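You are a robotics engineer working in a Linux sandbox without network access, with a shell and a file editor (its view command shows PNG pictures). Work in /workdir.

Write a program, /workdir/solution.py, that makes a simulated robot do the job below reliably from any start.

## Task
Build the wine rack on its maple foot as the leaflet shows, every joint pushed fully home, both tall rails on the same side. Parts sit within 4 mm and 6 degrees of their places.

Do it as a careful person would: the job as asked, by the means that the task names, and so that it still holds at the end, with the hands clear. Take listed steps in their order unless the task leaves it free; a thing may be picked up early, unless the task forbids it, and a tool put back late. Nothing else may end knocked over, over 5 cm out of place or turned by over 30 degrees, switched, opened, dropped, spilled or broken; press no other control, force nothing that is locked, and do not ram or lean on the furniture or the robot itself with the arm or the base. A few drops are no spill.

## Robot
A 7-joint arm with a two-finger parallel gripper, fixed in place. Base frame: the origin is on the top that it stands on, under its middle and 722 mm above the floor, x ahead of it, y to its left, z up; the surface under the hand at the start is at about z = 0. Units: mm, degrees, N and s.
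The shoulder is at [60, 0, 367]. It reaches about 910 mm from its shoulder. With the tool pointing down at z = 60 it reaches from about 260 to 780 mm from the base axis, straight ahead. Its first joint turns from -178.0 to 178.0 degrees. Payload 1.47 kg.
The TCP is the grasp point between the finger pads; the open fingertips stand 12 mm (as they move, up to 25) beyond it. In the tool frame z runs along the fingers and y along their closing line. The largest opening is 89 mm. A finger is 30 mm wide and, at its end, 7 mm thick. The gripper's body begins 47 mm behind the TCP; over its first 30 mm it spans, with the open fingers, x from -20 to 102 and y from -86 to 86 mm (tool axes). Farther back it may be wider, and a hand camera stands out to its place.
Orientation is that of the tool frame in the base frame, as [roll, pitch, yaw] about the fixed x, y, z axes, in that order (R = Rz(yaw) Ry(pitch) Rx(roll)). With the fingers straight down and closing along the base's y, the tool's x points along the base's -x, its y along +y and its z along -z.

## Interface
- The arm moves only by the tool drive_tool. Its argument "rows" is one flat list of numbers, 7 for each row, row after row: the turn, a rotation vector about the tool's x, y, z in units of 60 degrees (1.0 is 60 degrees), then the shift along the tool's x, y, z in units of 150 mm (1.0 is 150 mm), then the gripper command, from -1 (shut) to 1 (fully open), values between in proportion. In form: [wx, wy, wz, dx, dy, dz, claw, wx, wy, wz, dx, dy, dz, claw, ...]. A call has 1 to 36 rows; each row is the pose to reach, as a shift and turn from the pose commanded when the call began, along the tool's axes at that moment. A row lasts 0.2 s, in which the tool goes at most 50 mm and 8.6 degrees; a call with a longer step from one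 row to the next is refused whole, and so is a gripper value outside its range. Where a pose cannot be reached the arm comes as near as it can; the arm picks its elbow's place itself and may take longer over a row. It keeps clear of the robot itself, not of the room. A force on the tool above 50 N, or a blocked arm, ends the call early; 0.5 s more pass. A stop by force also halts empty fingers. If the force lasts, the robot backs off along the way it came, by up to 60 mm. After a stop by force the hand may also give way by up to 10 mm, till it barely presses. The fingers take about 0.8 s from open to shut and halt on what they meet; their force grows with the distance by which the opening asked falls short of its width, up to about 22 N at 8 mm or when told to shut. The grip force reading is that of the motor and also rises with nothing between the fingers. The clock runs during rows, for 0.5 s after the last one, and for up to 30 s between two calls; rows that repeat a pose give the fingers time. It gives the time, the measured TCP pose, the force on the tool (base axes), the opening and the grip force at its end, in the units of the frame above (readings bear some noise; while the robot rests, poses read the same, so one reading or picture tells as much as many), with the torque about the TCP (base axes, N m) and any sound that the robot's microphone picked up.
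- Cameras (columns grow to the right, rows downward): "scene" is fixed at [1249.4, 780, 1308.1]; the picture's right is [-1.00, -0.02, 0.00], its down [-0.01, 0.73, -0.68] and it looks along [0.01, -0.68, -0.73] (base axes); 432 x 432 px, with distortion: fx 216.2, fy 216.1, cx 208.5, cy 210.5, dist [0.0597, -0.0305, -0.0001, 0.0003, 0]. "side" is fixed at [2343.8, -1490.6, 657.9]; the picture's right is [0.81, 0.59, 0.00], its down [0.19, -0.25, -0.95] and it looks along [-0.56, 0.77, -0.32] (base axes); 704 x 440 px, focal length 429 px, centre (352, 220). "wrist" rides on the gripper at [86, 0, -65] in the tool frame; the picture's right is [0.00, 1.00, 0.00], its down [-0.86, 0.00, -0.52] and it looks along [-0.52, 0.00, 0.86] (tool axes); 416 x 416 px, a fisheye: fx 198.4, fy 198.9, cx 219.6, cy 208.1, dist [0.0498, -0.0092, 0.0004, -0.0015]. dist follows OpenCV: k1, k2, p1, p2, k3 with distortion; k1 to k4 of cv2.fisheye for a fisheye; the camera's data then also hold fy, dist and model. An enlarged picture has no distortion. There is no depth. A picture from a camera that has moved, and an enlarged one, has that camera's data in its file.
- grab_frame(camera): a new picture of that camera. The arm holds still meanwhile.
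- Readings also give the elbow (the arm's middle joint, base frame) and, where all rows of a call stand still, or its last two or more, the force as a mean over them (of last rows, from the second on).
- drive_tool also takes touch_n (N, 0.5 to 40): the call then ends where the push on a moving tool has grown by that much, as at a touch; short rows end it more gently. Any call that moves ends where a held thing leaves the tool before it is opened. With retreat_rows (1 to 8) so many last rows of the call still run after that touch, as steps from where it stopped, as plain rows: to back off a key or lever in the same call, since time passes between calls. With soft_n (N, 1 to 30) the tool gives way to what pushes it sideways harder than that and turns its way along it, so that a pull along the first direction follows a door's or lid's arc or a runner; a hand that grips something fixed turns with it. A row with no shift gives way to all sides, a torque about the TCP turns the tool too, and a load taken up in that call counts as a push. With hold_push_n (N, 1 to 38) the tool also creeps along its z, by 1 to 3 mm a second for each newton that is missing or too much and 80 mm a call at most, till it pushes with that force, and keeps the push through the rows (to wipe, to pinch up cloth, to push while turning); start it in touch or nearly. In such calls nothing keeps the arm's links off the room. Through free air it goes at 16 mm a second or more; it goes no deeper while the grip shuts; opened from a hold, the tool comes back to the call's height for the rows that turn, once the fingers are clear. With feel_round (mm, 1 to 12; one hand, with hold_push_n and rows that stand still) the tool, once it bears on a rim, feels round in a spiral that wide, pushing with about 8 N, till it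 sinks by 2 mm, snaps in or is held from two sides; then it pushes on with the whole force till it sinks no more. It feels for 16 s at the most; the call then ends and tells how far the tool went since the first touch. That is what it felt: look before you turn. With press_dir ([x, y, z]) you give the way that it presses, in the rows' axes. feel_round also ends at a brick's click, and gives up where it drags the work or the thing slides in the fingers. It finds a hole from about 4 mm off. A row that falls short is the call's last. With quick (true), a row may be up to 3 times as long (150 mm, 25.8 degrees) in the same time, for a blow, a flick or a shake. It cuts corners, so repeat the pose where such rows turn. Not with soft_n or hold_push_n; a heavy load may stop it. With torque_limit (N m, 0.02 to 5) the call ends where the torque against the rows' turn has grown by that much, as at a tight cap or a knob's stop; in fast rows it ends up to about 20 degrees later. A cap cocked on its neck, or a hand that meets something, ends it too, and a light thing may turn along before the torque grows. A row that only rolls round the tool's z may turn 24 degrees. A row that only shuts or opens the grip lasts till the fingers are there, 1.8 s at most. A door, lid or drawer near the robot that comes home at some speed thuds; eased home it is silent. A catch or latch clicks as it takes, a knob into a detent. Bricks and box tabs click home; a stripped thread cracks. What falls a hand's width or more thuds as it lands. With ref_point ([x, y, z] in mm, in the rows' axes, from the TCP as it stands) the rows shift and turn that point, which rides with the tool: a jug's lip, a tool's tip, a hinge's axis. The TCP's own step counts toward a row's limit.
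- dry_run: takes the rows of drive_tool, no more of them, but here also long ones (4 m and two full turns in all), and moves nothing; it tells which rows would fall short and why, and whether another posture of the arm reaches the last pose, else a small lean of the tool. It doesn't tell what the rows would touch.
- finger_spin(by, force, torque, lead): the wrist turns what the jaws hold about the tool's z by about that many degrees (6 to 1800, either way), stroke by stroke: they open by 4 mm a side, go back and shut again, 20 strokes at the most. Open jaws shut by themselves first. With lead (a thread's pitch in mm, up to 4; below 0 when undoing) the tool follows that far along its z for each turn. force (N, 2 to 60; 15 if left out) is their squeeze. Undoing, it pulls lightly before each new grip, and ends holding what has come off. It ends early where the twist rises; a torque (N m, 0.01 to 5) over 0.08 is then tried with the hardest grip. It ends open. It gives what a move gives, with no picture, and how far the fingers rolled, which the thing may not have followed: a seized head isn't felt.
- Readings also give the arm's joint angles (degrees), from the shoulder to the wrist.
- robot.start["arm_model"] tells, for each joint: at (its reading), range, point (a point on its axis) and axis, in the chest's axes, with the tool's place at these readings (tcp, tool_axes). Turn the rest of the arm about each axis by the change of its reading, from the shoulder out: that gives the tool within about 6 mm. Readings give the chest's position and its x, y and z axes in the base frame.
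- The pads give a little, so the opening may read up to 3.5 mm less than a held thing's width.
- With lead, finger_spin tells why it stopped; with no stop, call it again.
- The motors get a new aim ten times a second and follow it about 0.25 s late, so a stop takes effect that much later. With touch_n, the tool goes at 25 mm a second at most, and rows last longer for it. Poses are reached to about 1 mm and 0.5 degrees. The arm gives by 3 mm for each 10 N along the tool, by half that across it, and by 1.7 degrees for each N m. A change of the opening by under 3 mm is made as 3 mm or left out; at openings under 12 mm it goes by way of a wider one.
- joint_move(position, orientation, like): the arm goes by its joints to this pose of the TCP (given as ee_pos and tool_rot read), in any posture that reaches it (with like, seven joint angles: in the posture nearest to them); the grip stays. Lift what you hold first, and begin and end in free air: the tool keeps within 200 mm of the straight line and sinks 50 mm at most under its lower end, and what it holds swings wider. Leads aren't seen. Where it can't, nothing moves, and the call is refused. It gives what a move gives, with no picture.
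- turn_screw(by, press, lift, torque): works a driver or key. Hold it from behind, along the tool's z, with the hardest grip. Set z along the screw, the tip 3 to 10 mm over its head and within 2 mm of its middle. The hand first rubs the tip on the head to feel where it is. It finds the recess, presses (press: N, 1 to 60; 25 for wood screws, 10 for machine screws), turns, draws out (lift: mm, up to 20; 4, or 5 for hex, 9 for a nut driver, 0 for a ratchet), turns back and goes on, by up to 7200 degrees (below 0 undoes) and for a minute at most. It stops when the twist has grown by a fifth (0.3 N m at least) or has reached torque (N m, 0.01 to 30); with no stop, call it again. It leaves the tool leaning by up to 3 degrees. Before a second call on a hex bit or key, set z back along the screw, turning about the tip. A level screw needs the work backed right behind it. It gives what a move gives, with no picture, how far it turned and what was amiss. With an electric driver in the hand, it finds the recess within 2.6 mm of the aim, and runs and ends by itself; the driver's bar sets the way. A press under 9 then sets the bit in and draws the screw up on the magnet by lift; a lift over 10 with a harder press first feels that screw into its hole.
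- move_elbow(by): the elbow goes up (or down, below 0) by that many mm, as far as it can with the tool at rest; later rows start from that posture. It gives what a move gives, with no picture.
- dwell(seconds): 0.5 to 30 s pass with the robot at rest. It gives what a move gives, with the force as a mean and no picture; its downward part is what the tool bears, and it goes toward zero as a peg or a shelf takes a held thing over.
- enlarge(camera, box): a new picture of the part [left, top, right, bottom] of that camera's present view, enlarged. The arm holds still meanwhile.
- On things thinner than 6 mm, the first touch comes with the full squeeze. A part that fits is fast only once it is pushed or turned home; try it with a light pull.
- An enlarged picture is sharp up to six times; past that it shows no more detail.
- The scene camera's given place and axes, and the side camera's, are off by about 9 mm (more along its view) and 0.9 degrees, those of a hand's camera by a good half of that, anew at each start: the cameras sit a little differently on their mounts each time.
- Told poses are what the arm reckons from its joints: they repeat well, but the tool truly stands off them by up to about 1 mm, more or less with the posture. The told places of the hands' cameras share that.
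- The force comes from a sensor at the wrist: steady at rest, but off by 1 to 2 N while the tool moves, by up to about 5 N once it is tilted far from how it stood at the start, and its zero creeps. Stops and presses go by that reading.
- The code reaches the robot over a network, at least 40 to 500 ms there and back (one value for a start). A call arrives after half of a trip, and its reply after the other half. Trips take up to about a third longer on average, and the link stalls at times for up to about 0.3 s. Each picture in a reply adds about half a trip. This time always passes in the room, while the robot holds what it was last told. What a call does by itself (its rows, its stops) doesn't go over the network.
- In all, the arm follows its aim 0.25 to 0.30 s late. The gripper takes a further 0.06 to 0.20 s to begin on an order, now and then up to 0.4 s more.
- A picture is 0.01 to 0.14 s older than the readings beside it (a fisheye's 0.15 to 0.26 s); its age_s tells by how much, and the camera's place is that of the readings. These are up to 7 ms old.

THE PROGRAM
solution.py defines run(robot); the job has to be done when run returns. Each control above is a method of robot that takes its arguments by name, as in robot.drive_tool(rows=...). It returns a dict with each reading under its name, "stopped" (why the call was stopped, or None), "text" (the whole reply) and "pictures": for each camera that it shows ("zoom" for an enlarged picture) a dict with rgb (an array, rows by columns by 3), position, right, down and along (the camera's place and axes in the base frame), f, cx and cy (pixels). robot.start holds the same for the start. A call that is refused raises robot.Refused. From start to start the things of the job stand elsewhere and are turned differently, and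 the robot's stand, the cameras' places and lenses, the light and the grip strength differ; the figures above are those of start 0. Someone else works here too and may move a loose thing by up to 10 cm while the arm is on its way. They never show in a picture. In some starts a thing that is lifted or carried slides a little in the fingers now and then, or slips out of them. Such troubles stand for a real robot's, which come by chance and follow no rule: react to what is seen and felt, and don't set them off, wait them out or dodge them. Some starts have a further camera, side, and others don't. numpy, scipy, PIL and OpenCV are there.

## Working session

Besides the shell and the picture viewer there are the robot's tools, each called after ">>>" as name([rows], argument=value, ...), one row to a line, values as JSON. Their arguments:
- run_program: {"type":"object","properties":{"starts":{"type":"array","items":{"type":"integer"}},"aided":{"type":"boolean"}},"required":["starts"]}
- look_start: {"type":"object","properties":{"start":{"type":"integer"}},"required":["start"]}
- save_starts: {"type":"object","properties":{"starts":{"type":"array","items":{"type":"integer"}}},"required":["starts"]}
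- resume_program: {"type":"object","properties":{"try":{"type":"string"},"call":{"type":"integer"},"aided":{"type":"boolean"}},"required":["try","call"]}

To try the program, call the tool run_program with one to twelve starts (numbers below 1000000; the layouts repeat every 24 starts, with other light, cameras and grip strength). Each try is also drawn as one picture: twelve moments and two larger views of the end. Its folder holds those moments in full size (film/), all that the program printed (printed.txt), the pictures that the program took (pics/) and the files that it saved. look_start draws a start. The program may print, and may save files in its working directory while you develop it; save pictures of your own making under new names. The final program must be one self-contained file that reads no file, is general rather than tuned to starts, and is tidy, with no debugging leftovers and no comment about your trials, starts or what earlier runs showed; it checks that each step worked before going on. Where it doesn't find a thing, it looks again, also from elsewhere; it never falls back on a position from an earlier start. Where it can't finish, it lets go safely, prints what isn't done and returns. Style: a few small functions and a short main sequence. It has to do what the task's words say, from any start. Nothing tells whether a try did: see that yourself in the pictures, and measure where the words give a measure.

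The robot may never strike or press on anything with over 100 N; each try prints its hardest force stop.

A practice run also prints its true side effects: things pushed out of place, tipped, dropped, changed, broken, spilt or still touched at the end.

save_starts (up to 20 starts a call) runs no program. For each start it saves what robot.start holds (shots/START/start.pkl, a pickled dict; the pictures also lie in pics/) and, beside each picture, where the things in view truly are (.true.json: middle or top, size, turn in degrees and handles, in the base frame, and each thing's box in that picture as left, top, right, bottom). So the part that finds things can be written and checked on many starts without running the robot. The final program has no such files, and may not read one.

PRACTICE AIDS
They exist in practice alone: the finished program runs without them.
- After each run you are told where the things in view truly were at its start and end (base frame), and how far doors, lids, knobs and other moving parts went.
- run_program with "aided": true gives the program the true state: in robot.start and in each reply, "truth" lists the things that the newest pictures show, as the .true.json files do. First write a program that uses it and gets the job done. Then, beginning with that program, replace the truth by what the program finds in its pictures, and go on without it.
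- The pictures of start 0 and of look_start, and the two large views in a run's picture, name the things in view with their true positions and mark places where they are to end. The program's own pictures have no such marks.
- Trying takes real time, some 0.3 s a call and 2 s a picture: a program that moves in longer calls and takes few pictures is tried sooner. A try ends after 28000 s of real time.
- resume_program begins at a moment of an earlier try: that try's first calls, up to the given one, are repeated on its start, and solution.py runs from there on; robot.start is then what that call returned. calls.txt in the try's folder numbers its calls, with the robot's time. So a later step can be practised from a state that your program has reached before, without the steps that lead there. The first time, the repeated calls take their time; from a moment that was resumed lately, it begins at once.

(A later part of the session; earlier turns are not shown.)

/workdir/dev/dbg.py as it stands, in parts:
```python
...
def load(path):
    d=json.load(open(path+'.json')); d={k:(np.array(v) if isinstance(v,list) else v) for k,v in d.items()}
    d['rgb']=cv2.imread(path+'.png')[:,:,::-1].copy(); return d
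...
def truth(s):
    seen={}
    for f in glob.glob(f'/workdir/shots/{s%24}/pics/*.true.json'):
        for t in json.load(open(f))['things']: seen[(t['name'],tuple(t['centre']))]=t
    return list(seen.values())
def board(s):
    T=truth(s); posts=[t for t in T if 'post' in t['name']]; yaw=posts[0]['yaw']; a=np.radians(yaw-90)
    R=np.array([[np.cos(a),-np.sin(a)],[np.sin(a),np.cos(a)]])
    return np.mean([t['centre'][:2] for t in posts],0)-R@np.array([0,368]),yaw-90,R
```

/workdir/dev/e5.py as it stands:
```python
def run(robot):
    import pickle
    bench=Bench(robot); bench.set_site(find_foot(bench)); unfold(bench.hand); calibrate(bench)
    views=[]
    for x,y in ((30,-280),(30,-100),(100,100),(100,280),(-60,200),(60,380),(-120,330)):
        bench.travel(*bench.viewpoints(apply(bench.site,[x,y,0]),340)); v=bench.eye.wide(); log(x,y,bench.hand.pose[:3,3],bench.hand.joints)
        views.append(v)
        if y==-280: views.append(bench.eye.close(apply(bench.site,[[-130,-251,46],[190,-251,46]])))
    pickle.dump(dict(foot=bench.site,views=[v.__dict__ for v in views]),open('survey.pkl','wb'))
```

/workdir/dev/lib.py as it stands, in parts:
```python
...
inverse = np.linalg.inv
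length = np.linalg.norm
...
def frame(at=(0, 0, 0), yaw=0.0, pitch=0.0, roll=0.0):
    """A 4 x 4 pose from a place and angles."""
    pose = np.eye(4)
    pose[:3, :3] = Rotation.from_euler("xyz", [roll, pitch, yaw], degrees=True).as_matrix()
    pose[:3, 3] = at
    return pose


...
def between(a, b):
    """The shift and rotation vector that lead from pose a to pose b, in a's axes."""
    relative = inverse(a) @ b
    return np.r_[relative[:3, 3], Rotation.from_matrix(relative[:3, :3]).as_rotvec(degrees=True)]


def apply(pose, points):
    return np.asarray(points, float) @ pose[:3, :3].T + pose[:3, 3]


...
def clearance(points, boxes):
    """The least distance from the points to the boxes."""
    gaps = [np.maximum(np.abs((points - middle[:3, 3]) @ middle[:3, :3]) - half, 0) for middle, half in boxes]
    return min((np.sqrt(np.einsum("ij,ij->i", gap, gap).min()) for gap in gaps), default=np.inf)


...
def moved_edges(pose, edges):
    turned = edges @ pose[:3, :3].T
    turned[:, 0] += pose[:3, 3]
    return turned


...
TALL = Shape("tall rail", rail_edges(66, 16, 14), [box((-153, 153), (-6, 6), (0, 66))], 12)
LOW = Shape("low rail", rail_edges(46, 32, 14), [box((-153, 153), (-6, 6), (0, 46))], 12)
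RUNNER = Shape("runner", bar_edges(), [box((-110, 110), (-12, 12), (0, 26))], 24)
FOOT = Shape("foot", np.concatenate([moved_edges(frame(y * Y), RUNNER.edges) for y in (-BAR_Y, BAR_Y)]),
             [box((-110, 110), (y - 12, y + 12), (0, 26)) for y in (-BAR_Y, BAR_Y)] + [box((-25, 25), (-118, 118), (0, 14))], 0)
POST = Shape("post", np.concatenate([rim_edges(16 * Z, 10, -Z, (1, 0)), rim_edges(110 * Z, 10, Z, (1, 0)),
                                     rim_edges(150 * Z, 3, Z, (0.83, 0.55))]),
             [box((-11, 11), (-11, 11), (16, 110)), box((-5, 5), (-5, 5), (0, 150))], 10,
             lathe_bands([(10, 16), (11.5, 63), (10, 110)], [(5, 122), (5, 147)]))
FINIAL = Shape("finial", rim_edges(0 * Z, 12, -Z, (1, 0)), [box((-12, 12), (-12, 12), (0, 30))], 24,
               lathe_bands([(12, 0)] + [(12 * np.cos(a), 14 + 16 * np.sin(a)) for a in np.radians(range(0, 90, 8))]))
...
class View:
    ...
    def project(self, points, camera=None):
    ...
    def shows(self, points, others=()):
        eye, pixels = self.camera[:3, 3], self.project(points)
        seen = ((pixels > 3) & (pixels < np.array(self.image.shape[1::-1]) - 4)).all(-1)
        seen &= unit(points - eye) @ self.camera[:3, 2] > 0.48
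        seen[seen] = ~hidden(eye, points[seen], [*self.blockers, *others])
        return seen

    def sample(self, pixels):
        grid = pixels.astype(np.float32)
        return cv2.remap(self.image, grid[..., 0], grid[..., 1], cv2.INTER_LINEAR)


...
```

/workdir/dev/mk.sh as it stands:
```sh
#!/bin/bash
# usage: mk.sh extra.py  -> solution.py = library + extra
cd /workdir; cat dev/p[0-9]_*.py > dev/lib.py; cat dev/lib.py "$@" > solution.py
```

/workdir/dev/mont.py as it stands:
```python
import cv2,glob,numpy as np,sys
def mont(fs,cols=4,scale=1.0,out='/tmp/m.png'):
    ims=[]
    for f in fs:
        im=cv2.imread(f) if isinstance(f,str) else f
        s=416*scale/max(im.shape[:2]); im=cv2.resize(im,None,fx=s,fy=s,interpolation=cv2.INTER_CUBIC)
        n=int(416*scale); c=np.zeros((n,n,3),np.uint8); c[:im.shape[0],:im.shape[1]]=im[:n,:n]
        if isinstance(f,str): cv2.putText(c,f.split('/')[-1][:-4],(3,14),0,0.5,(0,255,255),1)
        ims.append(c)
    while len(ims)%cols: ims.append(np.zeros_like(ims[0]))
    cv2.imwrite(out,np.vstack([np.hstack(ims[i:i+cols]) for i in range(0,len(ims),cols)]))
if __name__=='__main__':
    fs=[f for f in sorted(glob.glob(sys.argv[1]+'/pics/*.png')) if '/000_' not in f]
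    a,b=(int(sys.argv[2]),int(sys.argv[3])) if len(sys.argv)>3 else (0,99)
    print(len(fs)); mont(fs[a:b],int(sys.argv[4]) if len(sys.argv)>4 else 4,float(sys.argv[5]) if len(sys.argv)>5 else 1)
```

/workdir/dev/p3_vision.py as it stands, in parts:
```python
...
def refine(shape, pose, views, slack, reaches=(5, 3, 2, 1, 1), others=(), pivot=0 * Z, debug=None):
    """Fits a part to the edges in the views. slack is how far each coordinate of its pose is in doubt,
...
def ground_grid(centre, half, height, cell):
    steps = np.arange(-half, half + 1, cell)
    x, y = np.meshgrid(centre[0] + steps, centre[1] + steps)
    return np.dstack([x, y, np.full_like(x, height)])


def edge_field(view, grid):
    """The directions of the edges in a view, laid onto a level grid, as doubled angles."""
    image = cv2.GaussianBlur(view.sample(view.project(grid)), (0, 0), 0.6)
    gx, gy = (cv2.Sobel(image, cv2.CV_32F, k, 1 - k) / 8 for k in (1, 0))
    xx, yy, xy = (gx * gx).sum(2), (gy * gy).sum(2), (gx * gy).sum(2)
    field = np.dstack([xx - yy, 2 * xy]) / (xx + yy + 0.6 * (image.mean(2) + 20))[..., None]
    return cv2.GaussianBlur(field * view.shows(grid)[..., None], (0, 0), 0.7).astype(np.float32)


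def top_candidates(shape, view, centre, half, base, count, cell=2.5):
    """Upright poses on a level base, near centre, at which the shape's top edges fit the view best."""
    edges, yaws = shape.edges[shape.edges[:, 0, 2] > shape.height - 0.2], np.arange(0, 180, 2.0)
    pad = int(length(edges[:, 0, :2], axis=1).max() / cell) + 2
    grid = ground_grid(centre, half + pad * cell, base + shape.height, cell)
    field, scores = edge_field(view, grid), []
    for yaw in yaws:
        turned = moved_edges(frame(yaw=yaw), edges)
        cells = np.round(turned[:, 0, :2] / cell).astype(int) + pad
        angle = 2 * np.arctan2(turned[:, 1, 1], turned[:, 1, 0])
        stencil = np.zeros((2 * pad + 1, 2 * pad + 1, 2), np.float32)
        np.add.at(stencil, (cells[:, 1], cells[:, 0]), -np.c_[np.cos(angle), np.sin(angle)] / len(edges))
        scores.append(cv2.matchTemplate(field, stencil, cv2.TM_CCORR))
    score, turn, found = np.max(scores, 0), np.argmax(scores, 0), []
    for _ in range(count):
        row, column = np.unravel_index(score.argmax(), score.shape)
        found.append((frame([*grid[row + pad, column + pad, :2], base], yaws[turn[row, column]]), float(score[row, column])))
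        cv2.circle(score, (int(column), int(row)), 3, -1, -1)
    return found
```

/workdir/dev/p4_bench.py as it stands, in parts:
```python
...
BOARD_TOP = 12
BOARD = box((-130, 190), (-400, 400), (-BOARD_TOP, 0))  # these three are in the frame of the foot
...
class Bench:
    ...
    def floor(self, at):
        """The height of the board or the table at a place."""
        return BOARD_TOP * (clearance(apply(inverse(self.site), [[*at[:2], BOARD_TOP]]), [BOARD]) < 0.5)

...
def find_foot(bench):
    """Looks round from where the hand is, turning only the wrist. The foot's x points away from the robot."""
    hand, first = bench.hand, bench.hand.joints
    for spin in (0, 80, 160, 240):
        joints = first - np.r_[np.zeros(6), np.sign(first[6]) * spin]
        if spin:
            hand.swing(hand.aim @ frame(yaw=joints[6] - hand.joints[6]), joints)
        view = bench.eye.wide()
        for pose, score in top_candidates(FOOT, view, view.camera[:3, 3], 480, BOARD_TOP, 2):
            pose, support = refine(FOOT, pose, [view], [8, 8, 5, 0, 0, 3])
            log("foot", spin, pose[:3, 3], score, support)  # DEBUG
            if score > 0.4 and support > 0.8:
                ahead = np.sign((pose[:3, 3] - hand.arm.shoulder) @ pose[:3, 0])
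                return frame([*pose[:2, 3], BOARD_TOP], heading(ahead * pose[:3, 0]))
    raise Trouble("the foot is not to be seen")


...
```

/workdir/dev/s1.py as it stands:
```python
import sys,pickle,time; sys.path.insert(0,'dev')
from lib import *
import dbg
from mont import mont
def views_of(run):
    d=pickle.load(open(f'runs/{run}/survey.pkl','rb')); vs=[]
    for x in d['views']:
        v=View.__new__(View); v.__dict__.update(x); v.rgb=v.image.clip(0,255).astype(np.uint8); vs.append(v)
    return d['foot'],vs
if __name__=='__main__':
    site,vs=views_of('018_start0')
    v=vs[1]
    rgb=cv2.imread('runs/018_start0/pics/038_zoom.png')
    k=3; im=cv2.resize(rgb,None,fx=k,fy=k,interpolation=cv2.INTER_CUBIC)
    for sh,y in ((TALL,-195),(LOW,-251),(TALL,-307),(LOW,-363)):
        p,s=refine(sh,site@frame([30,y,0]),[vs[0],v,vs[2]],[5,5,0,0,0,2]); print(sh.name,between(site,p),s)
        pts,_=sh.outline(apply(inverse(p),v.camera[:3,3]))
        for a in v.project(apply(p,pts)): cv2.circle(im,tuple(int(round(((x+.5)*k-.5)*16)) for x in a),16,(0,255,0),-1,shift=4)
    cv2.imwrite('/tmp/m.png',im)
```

View /tmp/m.png

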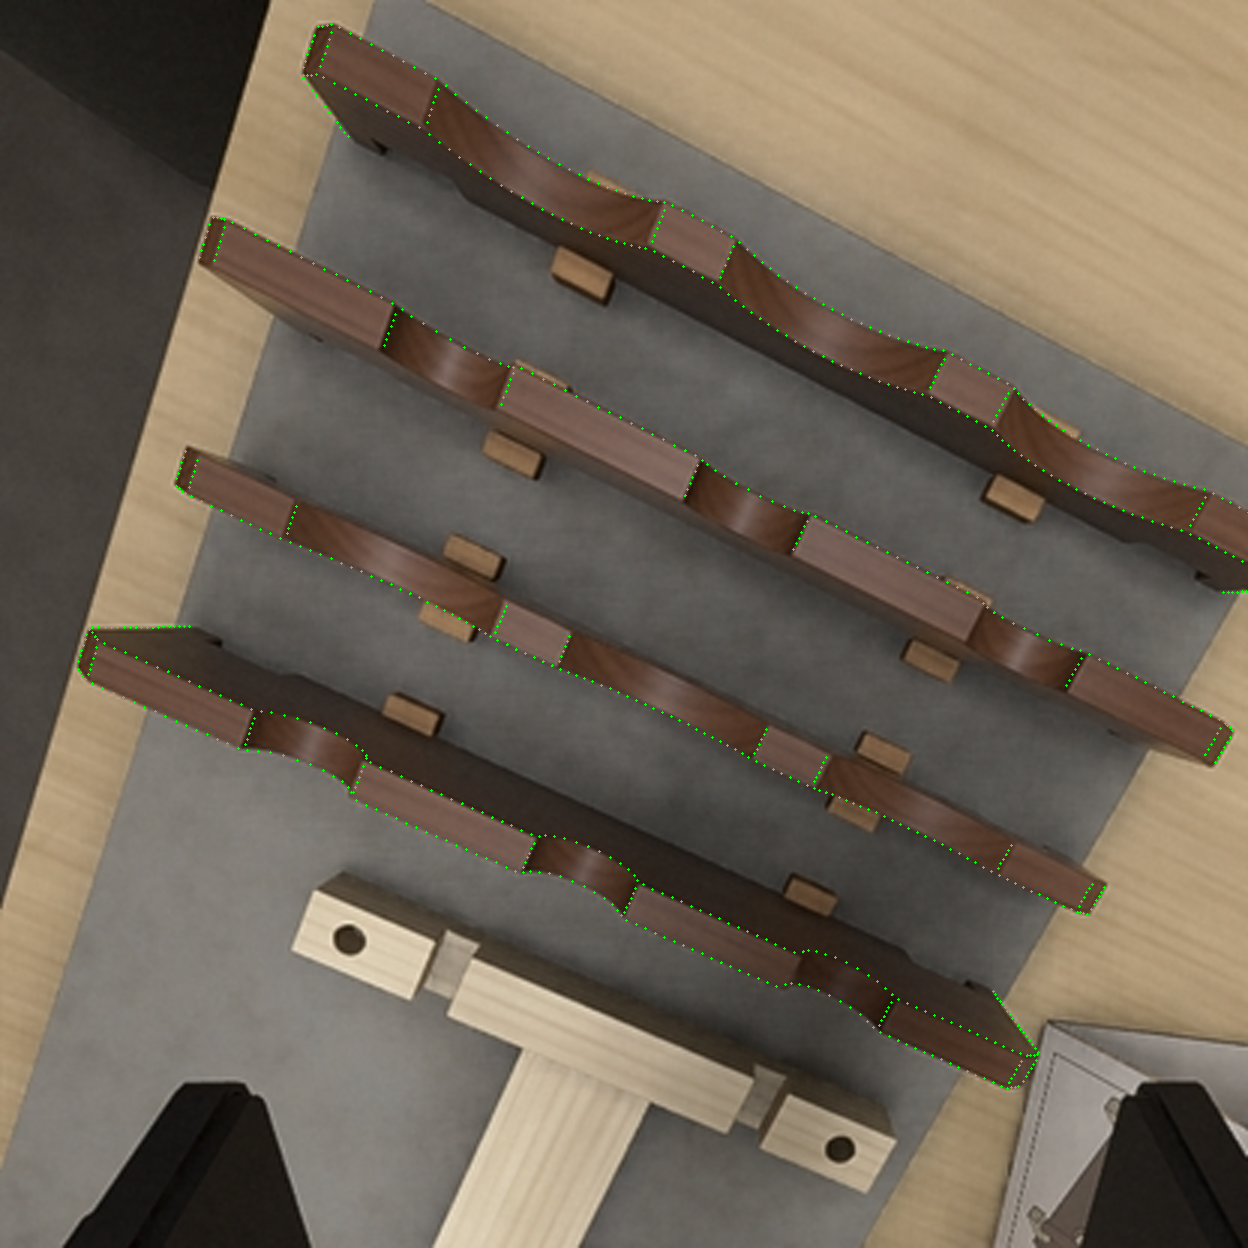

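```bash
cd /workdir; cat > dev/s2.py <<'E'
from s1 import *
for s in (0,1,8,19):
    site,vs=views_of(f'018_start{s}')
    T=dbg.truth(s)
    for name,pts in (('post',[apply(site,[x+30,368,z]) for x in (-105,-35,35,105) for z in (50,90,130)]),('board',[apply(site,[x,y,0]) for x in (-80,80,150) for y in (-60,0,60)]),('finial',[t['centre'] for t in T if 'finial' in t['name']])):
        pts=np.array(pts,float); c=[]
        for v in vs:
            ok=v.shows(pts)
            if ok.any(): c+=list(v.sample(v.project(pts[ok])[None])[0])
        c=np.array(c); print(s,name,len(c),'R',np.percentile(c[:,0],[5,50,95]),'G/R',np.percentile(c[:,1]/c[:,0],[5,50,95]),'B/R',np.percentile(c[:,2]/c[:,0],[5,50,95]))
E
cd /workdir; PYTHONPATH=dev python3 dev/s2.py
```

```text
Traceback (most recent call last):
  File "/workdir/dev/s2.py", line 1, in <module>
    from s1 import *
  File "/workdir/dev/s1.py", line 2, in <module>
    from lib import *
  File "/workdir/dev/lib.py", line 5, in <module>
    import cv2
ModuleNotFoundError: No module named 'cv2'
```

```bash
cd /workdir; echo $PYTHONPATH; python3 dev/s2.py
```

```text
0 post 54 R [47.21 55.45 64.85] G/R [0.62 0.65 0.68] B/R [0.39 0.43 0.46]
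0 board 47 R [120.11 141.92 160.46] G/R [0.96 0.97 0.98] B/R [0.9  0.93 0.94]
0 finial 15 R [ 99.28 126.73 135.71] G/R [0.39 0.42 0.46] B/R [0.26 0.3  0.36]
1 post 52 R [44.5  50.3  58.54] G/R [0.63 0.66 0.68] B/R [0.4  0.45 0.5 ]
1 board 52 R [102.29 131.07 148.14] G/R [0.99 1.   1.  ] B/R [0.97 0.99 1.01]
1 finial 22 R [ 90.95 114.58 127.6 ] G/R [0.39 0.41 0.44] B/R [0.27 0.3  0.33]
8 post 54 R [27.2  33.16 38.42] G/R [0.53 0.59 0.62] B/R [0.26 0.34 0.4 ]
8 board 49 R [75.47 84.48 91.92] G/R [0.94 0.95 0.96] B/R [0.9  0.92 0.94]
8 finial 15 R [60.68 80.63 85.92] G/R [0.34 0.38 0.4 ] B/R [0.19 0.26 0.29]
19 post 54 R [43.65 55.89 64.6 ] G/R [0.65 0.68 0.71] B/R [0.41 0.45 0.49]
19 board 50 R [131.16 152.   165.57] G/R [0.98 1.   1.01] B/R [0.95 0.98 0.99]
19 finial 20 R [109.49 134.65 146.05] G/R [0.41 0.43 0.46] B/R [0.28 0.32 0.36]
```

```bash
cd /workdir; python3 - <<'E'
import re
s=open('dev/p3_vision.py').read()
i=s.index('def top_candidates')
s=s[:i]+'''def peaks(score, count, apart):
    """Rows and columns of the highest scores."""
    score, found = score.astype(np.float32), []
    for _ in range(count):
        found.append(np.unravel_index(score.argmax(), score.shape))
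        cv2.circle(score, (int(found[-1][1]), int(found[-1][0])), apart, -1, -1)
    return found


def by_edges(shape, views, centre, half, base, count, cell=2.5):
    """Upright poses on a level base, near centre, at which the shape's top edges fit the views best."""
    edges, yaws = shape.edges[shape.edges[:, 0, 2] > shape.height - 0.2], np.arange(0, 180, 2.0)
    pad = int(length(edges[:, 0, :2], axis=1).max() / cell) + 2
    grid = ground_grid(centre, half + pad * cell, base + shape.height, cell)
    fields, seen = zip(*(edge_field(view, grid) for view in views))
    field, scores = (sum(fields) / np.maximum(sum(seen), 1)[..., None]).astype(np.float32), []
    for yaw in yaws:
        turned = moved_edges(frame(yaw=yaw), edges)
        cells = np.round(turned[:, 0, :2] / cell).astype(int) + pad
        angle = 2 * np.arctan2(turned[:, 1, 1], turned[:, 1, 0])
        stencil = np.zeros((2 * pad + 1, 2 * pad + 1, 2), np.float32)
        np.add.at(stencil, (cells[:, 1], cells[:, 0]), -np.c_[np.cos(angle), np.sin(angle)] / len(edges))
        scores.append(cv2.matchTemplate(field, stencil, cv2.TM_CCORR))
    score, turn = np.max(scores, 0), np.argmax(scores, 0)
    return [(frame([*grid[row + pad, column + pad, :2], base], yaws[turn[row, column]]), float(score[row, column]))
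            for row, column in peaks(score, count, 3)]


def by_colour(views, ground, heights, hue, others, count):
    """Places on the ground above which all views show a colour, given as a range of green over red."""
    votes, seen = 0, 0
    for view, height in product(views, heights):
        points = ground + Z * height
        colour, shown = view.sample(view.project(points)) + 1, view.shows(points, others)
        ratio = colour[..., 1] / colour[..., 0]
        votes, seen = votes + shown * (hue[0] < ratio) * (ratio < hue[1]), seen + shown
    score = cv2.GaussianBlur(votes / (seen + 0.5 * len(heights)), (0, 0), 1.5)
    return [(ground[cell], float(score[cell])) for cell in peaks(score, count, 7)]
'''
s=s.replace('''    return cv2.GaussianBlur(field * view.shows(grid)[..., None], (0, 0), 0.7).astype(np.float32)''','''    seen = view.shows(grid)
    return cv2.GaussianBlur(field * seen[..., None], (0, 0), 0.7), seen''')
s=s.replace('laid onto a level grid, as doubled angles.','laid onto a level grid as doubled angles, and what it shows of it.')
open('dev/p3_vision.py','w').write(s)
s=open('dev/p4_bench.py').read()
s=s.replace('top_candidates(FOOT, view,','by_edges(FOOT, [view],')
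s=s.replace('''        """The height of the board or the table at a place."""
        return BOARD_TOP * (clearance(apply(inverse(self.site), [[*at[:2], BOARD_TOP]]), [BOARD]) < 0.5)''','''        """The height of the board or the table at places."""
        return BOARD_TOP * (np.abs(apply(inverse(self.site @ BOARD[0]), at)) < BOARD[1])[..., :2].all(-1)''')
open('dev/p4_bench.py','w').write(s)
E
dev/mk.sh dev/e5.py
cat > dev/s3.py <<'E'
from s1 import *
for s in (0,1,8,19):
    site,vs=views_of(f'018_start{s}'); vs=[v for v in vs if v.fisheye is not None]
    print('==',s); t=time.time()
    for sh in (TALL,LOW,RUNNER):
        for base in (12,0) if sh is RUNNER else (12,):
            for p,sc in by_edges(sh,vs,apply(site,[30,0,0]),470,base,6 if base else 2):
                p,su=refine(sh,p,vs,[5,5,0,0,0,2])
                if su>0.5: print(sh.name,base,between(site,p)[[0,1,2,5]],round(sc,2),round(su,2))
    print(time.time()-t); t=time.time()
    g=ground_grid(apply(site,[30,0,0]),520,0,2.5); g[...,2]=12*(np.abs(apply(inverse(site@BOARD[0]),g))<BOARD[1])[...,:2].all(-1)
    for at,sc in by_colour(vs,g,(45,70,95,120,140),(0.48,0.78),[],8):
        p,su=refine(POST,frame(at+2*Z),vs,[4,4,0,1,1,0]); print('post',between(site,p)[[0,1,2,3,4]],round(sc,2),round(su,2))
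    for at,sc in by_colour(vs,g,(13,),(0,0.5),[],6):
        p,su=refine(FINIAL,frame(at),vs,[4,4,0,0,0,0]); print('finial',p[:3,3],round(sc,2),round(su,2))
    print(time.time()-t)
E
python3 dev/s3.py
```

```text
== 0
tall rail 12 [  30.15 -306.38    0.      0.04] 0.5 0.89
tall rail 12 [  30.26 -194.82    0.      0.05] 0.47 0.94
tall rail 12 [ 114.16 -306.26    0.     -0.02] 0.38 0.6
tall rail 12 [ -54.08 -306.33    0.      0.01] 0.37 0.67
tall rail 12 [ 114.32 -194.74    0.      0.04] 0.35 0.61
tall rail 12 [ -53.91 -194.88    0.      0.07] 0.34 0.7
low rail 12 [  29.31 -362.12    0.      0.1 ] 0.37 0.86
low rail 12 [  29.97 -250.2     0.     -0.04] 0.34 0.9
low rail 12 [ -54.34 -362.09    0.      0.09] 0.22 0.67
runner 12 [ 30.56 247.16   0.     0.01] 0.77 0.97
runner 12 [  1.83 187.11   0.   178.75] 0.74 0.96
runner 12 [  0.64 130.18   0.    -0.01] 0.73 0.97
runner 12 [   0.26 -129.89    0.     -0.  ] 0.72 0.97
runner 12 [ 17.78 247.16   0.     0.01] 0.41 0.75
runner 12 [ 14.15 186.86   0.    -1.23] 0.41 0.73
runner 0 [-11.06 185.32 -12.    -0.25] 0.29 0.59
15.490575551986694
post [ -6.15 370.45   2.     0.87   0.62] 0.89 0.85
post [-76.37 370.08   2.     0.94   0.75] 0.89 0.85
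post [-53.74 482.95 -10.     0.14   0.09] 0.88 0.39
post [-37.24 491.86 -10.    -0.01   0.5 ] 0.88 0.31
post [-38.25 509.57 -10.     0.17  -0.4 ] 0.87 0.25
post [-57.38 501.8  -10.    -0.55  -0.33] 0.87 0.36
post [ 64.39 369.73   2.     0.49   0.24] 0.87 0.86
post [-68.9  508.75 -10.     0.16  -0.64] 0.87 0.36
finial [455.55 -84.52  12.  ] 0.89 0.93
finial [247.51 -62.15  12.  ] 0.89 0.94
finial [ 526.78 -157.38   12.  ] 0.89 0.88
finial [ 159.58 -111.18    0.  ] 0.88 0.55
finial [ 166.41 -126.85    0.  ] 0.51 0.44
finial [ 144.04 -107.91    0.  ] 0.49 0.55
9.96378755569458
== 1
tall rail 12 [  30.49 -306.66    0.      0.1 ] 0.44 0.88
tall rail 12 [  30.67 -195.01    0.      0.03] 0.42 0.9
tall rail 12 [ 114.52 -306.5     0.     -0.01] 0.38 0.59
tall rail 12 [ -54.22 -306.59    0.     -0.01] 0.35 0.58
tall rail 12 [ 114.42 -194.98    0.      0.02] 0.33 0.64
tall rail 12 [  34.62 -306.53    0.      0.07] 0.31 0.68
low rail 12 [  58.36 -274.78    0.      0.  ] 0.37 0.92
low rail 12 [  31.13 -362.36    0.      0.15] 0.35 0.85
low rail 12 [ -26.46 -274.67    0.     -0.06] 0.25 0.64
low rail 12 [ 142.91 -274.77    0.     -0.01] 0.22 0.62
low rail 12 [ -53.85 -362.52    0.      0.18] 0.21 0.56
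runner 12 [181.75  86.89   0.    81.92] 0.73 0.96
runner 12 [-16.89 201.67   0.    -9.94] 0.72 0.97
runner 12 [ -0.09 129.7    0.    -0.08] 0.67 0.99
runner 12 [  -0.04 -130.31    0.      0.1 ] 0.64 0.94
runner 12 [179.97  74.26   0.    81.93] 0.42 0.68
runner 12 [183.48  99.14   0.    81.9 ] 0.41 0.71
runner 0 [185.39  88.98 -12.    82.16] 0.41 0.55
15.488086462020874
post [-23.85 682.3  -10.    -0.4   -1.18] 0.88 0.29
post [-31.87 649.63 -10.    -0.39   0.46] 0.88 0.26
post [-28.04 609.31 -10.    -0.82   0.63] 0.88 0.26
post [ -7.52 369.43   2.     0.09   1.22] 0.88 0.81
post [-19.04 639.74 -10.     0.78  -1.  ] 0.88 0.28
post [-64.18 636.31 -10.    -0.26   0.01] 0.87 0.29
post [-38.35 627.66 -10.     0.37  -0.33] 0.87 0.3
post [-48.6  650.68 -10.    -0.54   0.34] 0.87 0.29
finial [298.4  178.64  12.  ] 0.9 0.94
finial [270.82 103.49  12.  ] 0.9 0.94
finial [244.26 151.49  12.  ] 0.9 0.93
finial [438.85 286.98  12.  ] 0.87 0.89
finial [259.27 162.27  12.  ] 0.33 0.22
finial [281.16 116.1   12.  ] 0.31 0.25
9.182435989379883
== 8
tall rail 12 [  30.47 -306.35    0.      0.08] 0.45 0.88
tall rail 12 [  30.6  -194.78    0.      0.03] 0.39 0.89
tall rail 12 [ -54.17 -306.32    0.      0.  ] 0.34 0.7
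tall rail 12 [ 114.84 -306.08    0.      0.15] 0.34 0.61
tall rail 12 [  28.16 -306.23    0.      0.05] 0.29 0.74
tall rail 12 [-438.46 -463.71    0.     46.86] 0.29 0.58
low rail 12 [  27.44 -279.86    0.     -0.21] 0.34 0.96
low rail 12 [  30.57 -362.88    0.      0.08] 0.32 0.83
low rail 12 [  25.48 -300.06    0.    170.58] 0.21 0.53
low rail 12 [  26.36 -287.63    0.    176.24] 0.2 0.58
low rail 12 [ 112.11 -280.14    0.     -0.26] 0.2 0.64
runner 12 [ 30.13 189.94   0.     0.02] 0.74 0.97
runner 12 [  0.07 129.95   0.     0.03] 0.71 0.97
runner 12 [100.86 295.17   0.     5.31] 0.7 0.97
runner 12 [   0.49 -130.22    0.      0.01] 0.68 0.96
runner 12 [ 17.5  189.95   0.     0.01] 0.41 0.73
runner 12 [ 42.65 189.96   0.     0.02] 0.4 0.71
16.318314790725708
post [ -6.54 369.74   2.     0.55   0.43] 0.9 0.86
post [-76.17 369.17   2.     0.18   0.31] 0.89 0.85
post [-43.5  483.26 -10.    -1.15   0.71] 0.88 0.36
post [ 63.39 369.95   2.     0.91   0.69] 0.88 0.91
post [-56.74 479.88 -10.    -0.06  -0.08] 0.88 0.39
post [-45.83 501.76 -10.     0.01   0.38] 0.88 0.36
post [ -4.96 520.25 -10.     0.76  -0.6 ] 0.88 0.35
post [-26.1  493.7  -10.    -0.33   0.03] 0.88 0.3
finial [ 517.42 -258.73   12.  ] 0.9 0.92
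finial [206.39 -97.86   0.  ] 0.9 0.83
finial [262.26 -95.79  12.  ] 0.89 0.96
finial [379.56  36.13   0.  ] 0.71 0.5
finial [ 222.11 -102.32   12.  ] 0.62 0.42
finial [379.95  54.25   0.  ] 0.51 0.34
10.884338617324829
== 19
tall rail 12 [  30.71 -306.63    0.      0.03] 0.49 0.89
tall rail 12 [  30.61 -194.86    0.     -0.01] 0.44 0.91
tall rail 12 [ -54.02 -306.51    0.     -0.06] 0.39 0.64
tall rail 12 [ 114.49 -306.55    0.     -0.06] 0.38 0.61
tall rail 12 [  34.13 -306.55    0.      0.01] 0.33 0.72
tall rail 12 [ 114.49 -194.82    0.      0.03] 0.33 0.61
low rail 12 [  30.86 -362.11    0.      0.08] 0.36 0.9
low rail 12 [  29.69 -250.48    0.     -0.03] 0.31 0.87
low rail 12 [  31.01 -355.12    0.    176.63] 0.19 0.55
runner 12 [ 30.25 189.95   0.    -0.02] 0.77 0.97
runner 12 [  0.25 129.91   0.    -0.06] 0.72 0.97
runner 12 [   0.09 -129.99    0.      0.1 ] 0.7 0.94
runner 12 [207.28 193.77   0.    85.32] 0.43 0.51
runner 12 [ 17.44 189.94   0.    -0.02] 0.42 0.73
runner 12 [ 42.39 189.94   0.    -0.01] 0.41 0.72
runner 0 [209.21 194.44 -12.    88.15] 0.77 0.96
runner 0 [208.74 181.77 -12.    88.15] 0.43 0.7
16.582706928253174
post [-72.48 365.59   2.    -1.1   -1.01] 0.87 0.75
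post [ -7.45 370.01   2.     0.63   0.99] 0.85 0.77
post [ 62.6  370.25   2.     0.71   1.12] 0.83 0.82
post [133.22 368.48   2.    -0.03   0.75] 0.8 0.82
post [-476.74  154.02  -10.      0.68    0.73] 0.75 0.45
post [-50.36 486.8  -10.     0.62  -0.75] 0.74 0.34
post [-56.46 365.89   2.     1.09  -0.65] 0.72 0.43
post [-491.8   138.53  -10.      0.56    0.21] 0.72 0.42
finial [265.54 -85.39  12.  ] 0.89 0.84
finial [ 458.6  -114.93   12.  ] 0.87 0.76
finial [448.97 -65.25  12.  ] 0.86 0.84
finial [ 509.38 -324.43   12.  ] 0.86 0.84
finial [ 512.97 -306.89   12.  ] 0.27 0.31
finial [283.28 -82.94  12.  ] 0.15 0.2
9.985946893692017
```

```bash
cd /workdir; python3 - <<'E'
import pickle,numpy as np,json
d=pickle.load(open('shots/0/start.pkl','rb'))
print(d.keys()); m=d['arm_model']
for k,v in m.items(): print(k,v)
import sys; sys.path.insert(0,'dev'); import dbg
for t in dbg.truth(0)[:3]: print(t)
for s in range(24):
    c,yaw,R=dbg.board(s)
    print(s,c.round(),yaw,[(tuple(int(v) for v in t['centre']),int(t['yaw'])) for t in dbg.truth(s) if 'finial' in t['name']])
E
```

```text
dict_keys(['stopped', 'text', 'time', 'ee_pos', 'tool_rot', 'ft_force', 'moment', 'grip_width', 'finger_force', 'joint angles', 'elbow', 'chest position', 'chest axes', 'pictures', 'arm_model'])
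at [-140.8, -24.73, 44.91, 129.88, 18.41, 69.21, 74.68]
range [[-175.0, 175.0], [-116.0, 118.0], [-175.0, 175.0], [-3.0, 181.0], [-175.0, 175.0], [-95.0, 178.0], [-175.0, 175.0]]
point [[60.0, 0.0, 0.0], [60.0, 0.0, 0.0], [155.0, 77.5, 266.2], [152.2, 27.4, 281.7], [84.0, -313.0, 228.8], [84.0, -313.0, 228.8], [63.9, -386.3, 131.8]]
axis [[0.0, 0.0, 1.0], [0.6321, -0.7749, 0.0], [0.3241, 0.2644, 0.9083], [0.9446, -0.1434, -0.2953], [-0.2478, -0.9014, -0.3551], [0.9642, -0.2651, -0.0001], [0.0, 0.0002, -1.0]]
slides [False, False, False, False, False, False, False]
tcp [63.9, -386.2, -18.0]
tool_axes [[-1.0, 0.0008, 0.0], [0.0008, 1.0, 0.0002], [0.0, 0.0002, -1.0]]
{'name': 'tall notched rail', 'centre': [375.0, -585.0, 45.0], 'size': [306.0, 12.0, 66.0], 'yaw': 180.0, 'tilt': 0, 'foot_top_z': [12.0, 78.0], 'box': [296, 193, 336, 200]}
{'name': 'low scalloped rail', 'centre': [375.0, -641.0, 35.0], 'size': [306.0, 12.0, 46.0], 'yaw': 180.0, 'tilt': 0, 'foot_top_z': [12.0, 58.0], 'box': [295, 190, 333, 194]}
{'name': 'notched maple runner', 'centre': [346.0, -203.0, 25.0], 'size': [24.0, 220.0, 26.0], 'yaw': -91.0, 'tilt': 0, 'foot_top_z': [12.0, 38.0], 'box': [319, 232, 353, 238]}
0 [ 375. -390.] 0.0 [((249, -63, 27), 15), ((526, -158, 27), -174), ((156, -116, 12), 25)]
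1 [541. -11.] 45.0 [((440, 287, 27), 121), ((247, 153, 27), 56), ((300, 180, 27), 135), ((274, 105, 27), 53)]
2 [ 375. -390.] 0.0 [((522, -10, 27), -174), ((239, -179, 27), 2), ((386, -71, 27), 140), ((281, 22, 15), -147)]
3 [541. -11.] 45.0 [((474, 184, 27), 138), ((376, 369, 27), 160), ((269, 53, 27), 178), ((259, 155, 27), -8)]
4 [ 375. -390.] 0.0 [((496, -352, 27), -47), ((547, -11, 15), 22), ((518, -171, 27), -25), ((220, -142, 27), 41)]
5 [470.  60.] 45.0 [((505, 226, 27), 180), ((313, 430, 27), -68), ((457, 255, 27), -15), ((419, 337, 27), 86)]
6 [541. -11.] 45.0 [((439, 291, 27), 23), ((601, 86, 27), 148), ((246, 130, 27), -134), ((521, 168, 27), -113)]
7 [541. -11.] 45.0 [((541, 153, 27), -122), ((305, -21, 15), 134), ((385, 292, 27), -176), ((255, 58, 27), -164)]
8 [ 375. -390.] 0.0 [((261, -97, 27), 147), ((515, -259, 27), -152), ((203, -99, 15), 104)]
9 [ 375. -390.] 0.0 [((505, -246, 27), 166), ((221, -102, 27), 53), ((498, -159, 27), -89), ((207, 20, 15), 100)]
10 [ 375. -390.] 0.0 [((531, -108, 27), -36), ((517, -229, 27), -102), ((552, -322, 12), -75), ((486, -75, 27), 100)]
11 [541. -11.] 45.0 [((559, 134, 27), 135), ((407, 340, 27), 78), ((535, 214, 27), 37), ((224, 83, 27), 100)]
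12 [ 375. -340.] 0.0 [((236, -111, 27), -15), ((216, -51, 27), -80), ((317, -17, 27), -134), ((260, -47, 27), -175)]
13 [ 375. -390.] 0.0 [((295, -100, 27), 92), ((383, -65, 27), -59), ((185, 20, 12), -91), ((492, -252, 27), 5)]
14 [ 375. -390.] 0.0 [((549, -238, 15), -154), ((549, -352, 15), -15), ((508, -284, 27), -108), ((201, -234, 15), -66)]
15 [541. -11.] 45.0 [((197, 117, 27), 66), ((591, 96, 27), -62), ((506, 223, 27), 150), ((306, 169, 27), -167)]
16 [ 375. -390.] 0.0 [((514, -117, 27), -68), ((190, -194, 12), -106), ((466, -104, 27), 10), ((423, -76, 27), -153)]
17 [ 375. -390.] 0.0 [((513, -205, 27), 108), ((502, -405, 27), 131), ((427, 34, 12), 169), ((237, -115, 27), 72)]
18 [ 375. -390.] 0.0 [((520, -179, 27), 78), ((534, -306, 27), -160), ((529, -52, 27), -168), ((188, -101, 12), -118)]
19 [ 375. -340.] 0.0 [((510, -323, 27), -134), ((266, -86, 27), 87), ((450, -64, 27), 40), ((459, -114, 27), 180)]
20 [ 375. -390.] 0.0 [((534, -148, 27), 120), ((356, 24, 15), 0), ((532, -218, 27), -154), ((183, -11, 12), -64)]
21 [ 375. -390.] 0.0 [((221, -161, 27), 0), ((525, -161, 27), -150), ((160, -110, 12), 165), ((344, -97, 27), -164)]
22 [ 375. -390.] 0.0 [((216, -102, 27), 173), ((506, -245, 27), 87), ((421, -82, 27), -22)]
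23 [ 375. -340.] 0.0 [((507, -227, 27), -144), ((189, -173, 12), 81), ((456, -51, 27), -172), ((499, -23, 27), 48)]
```

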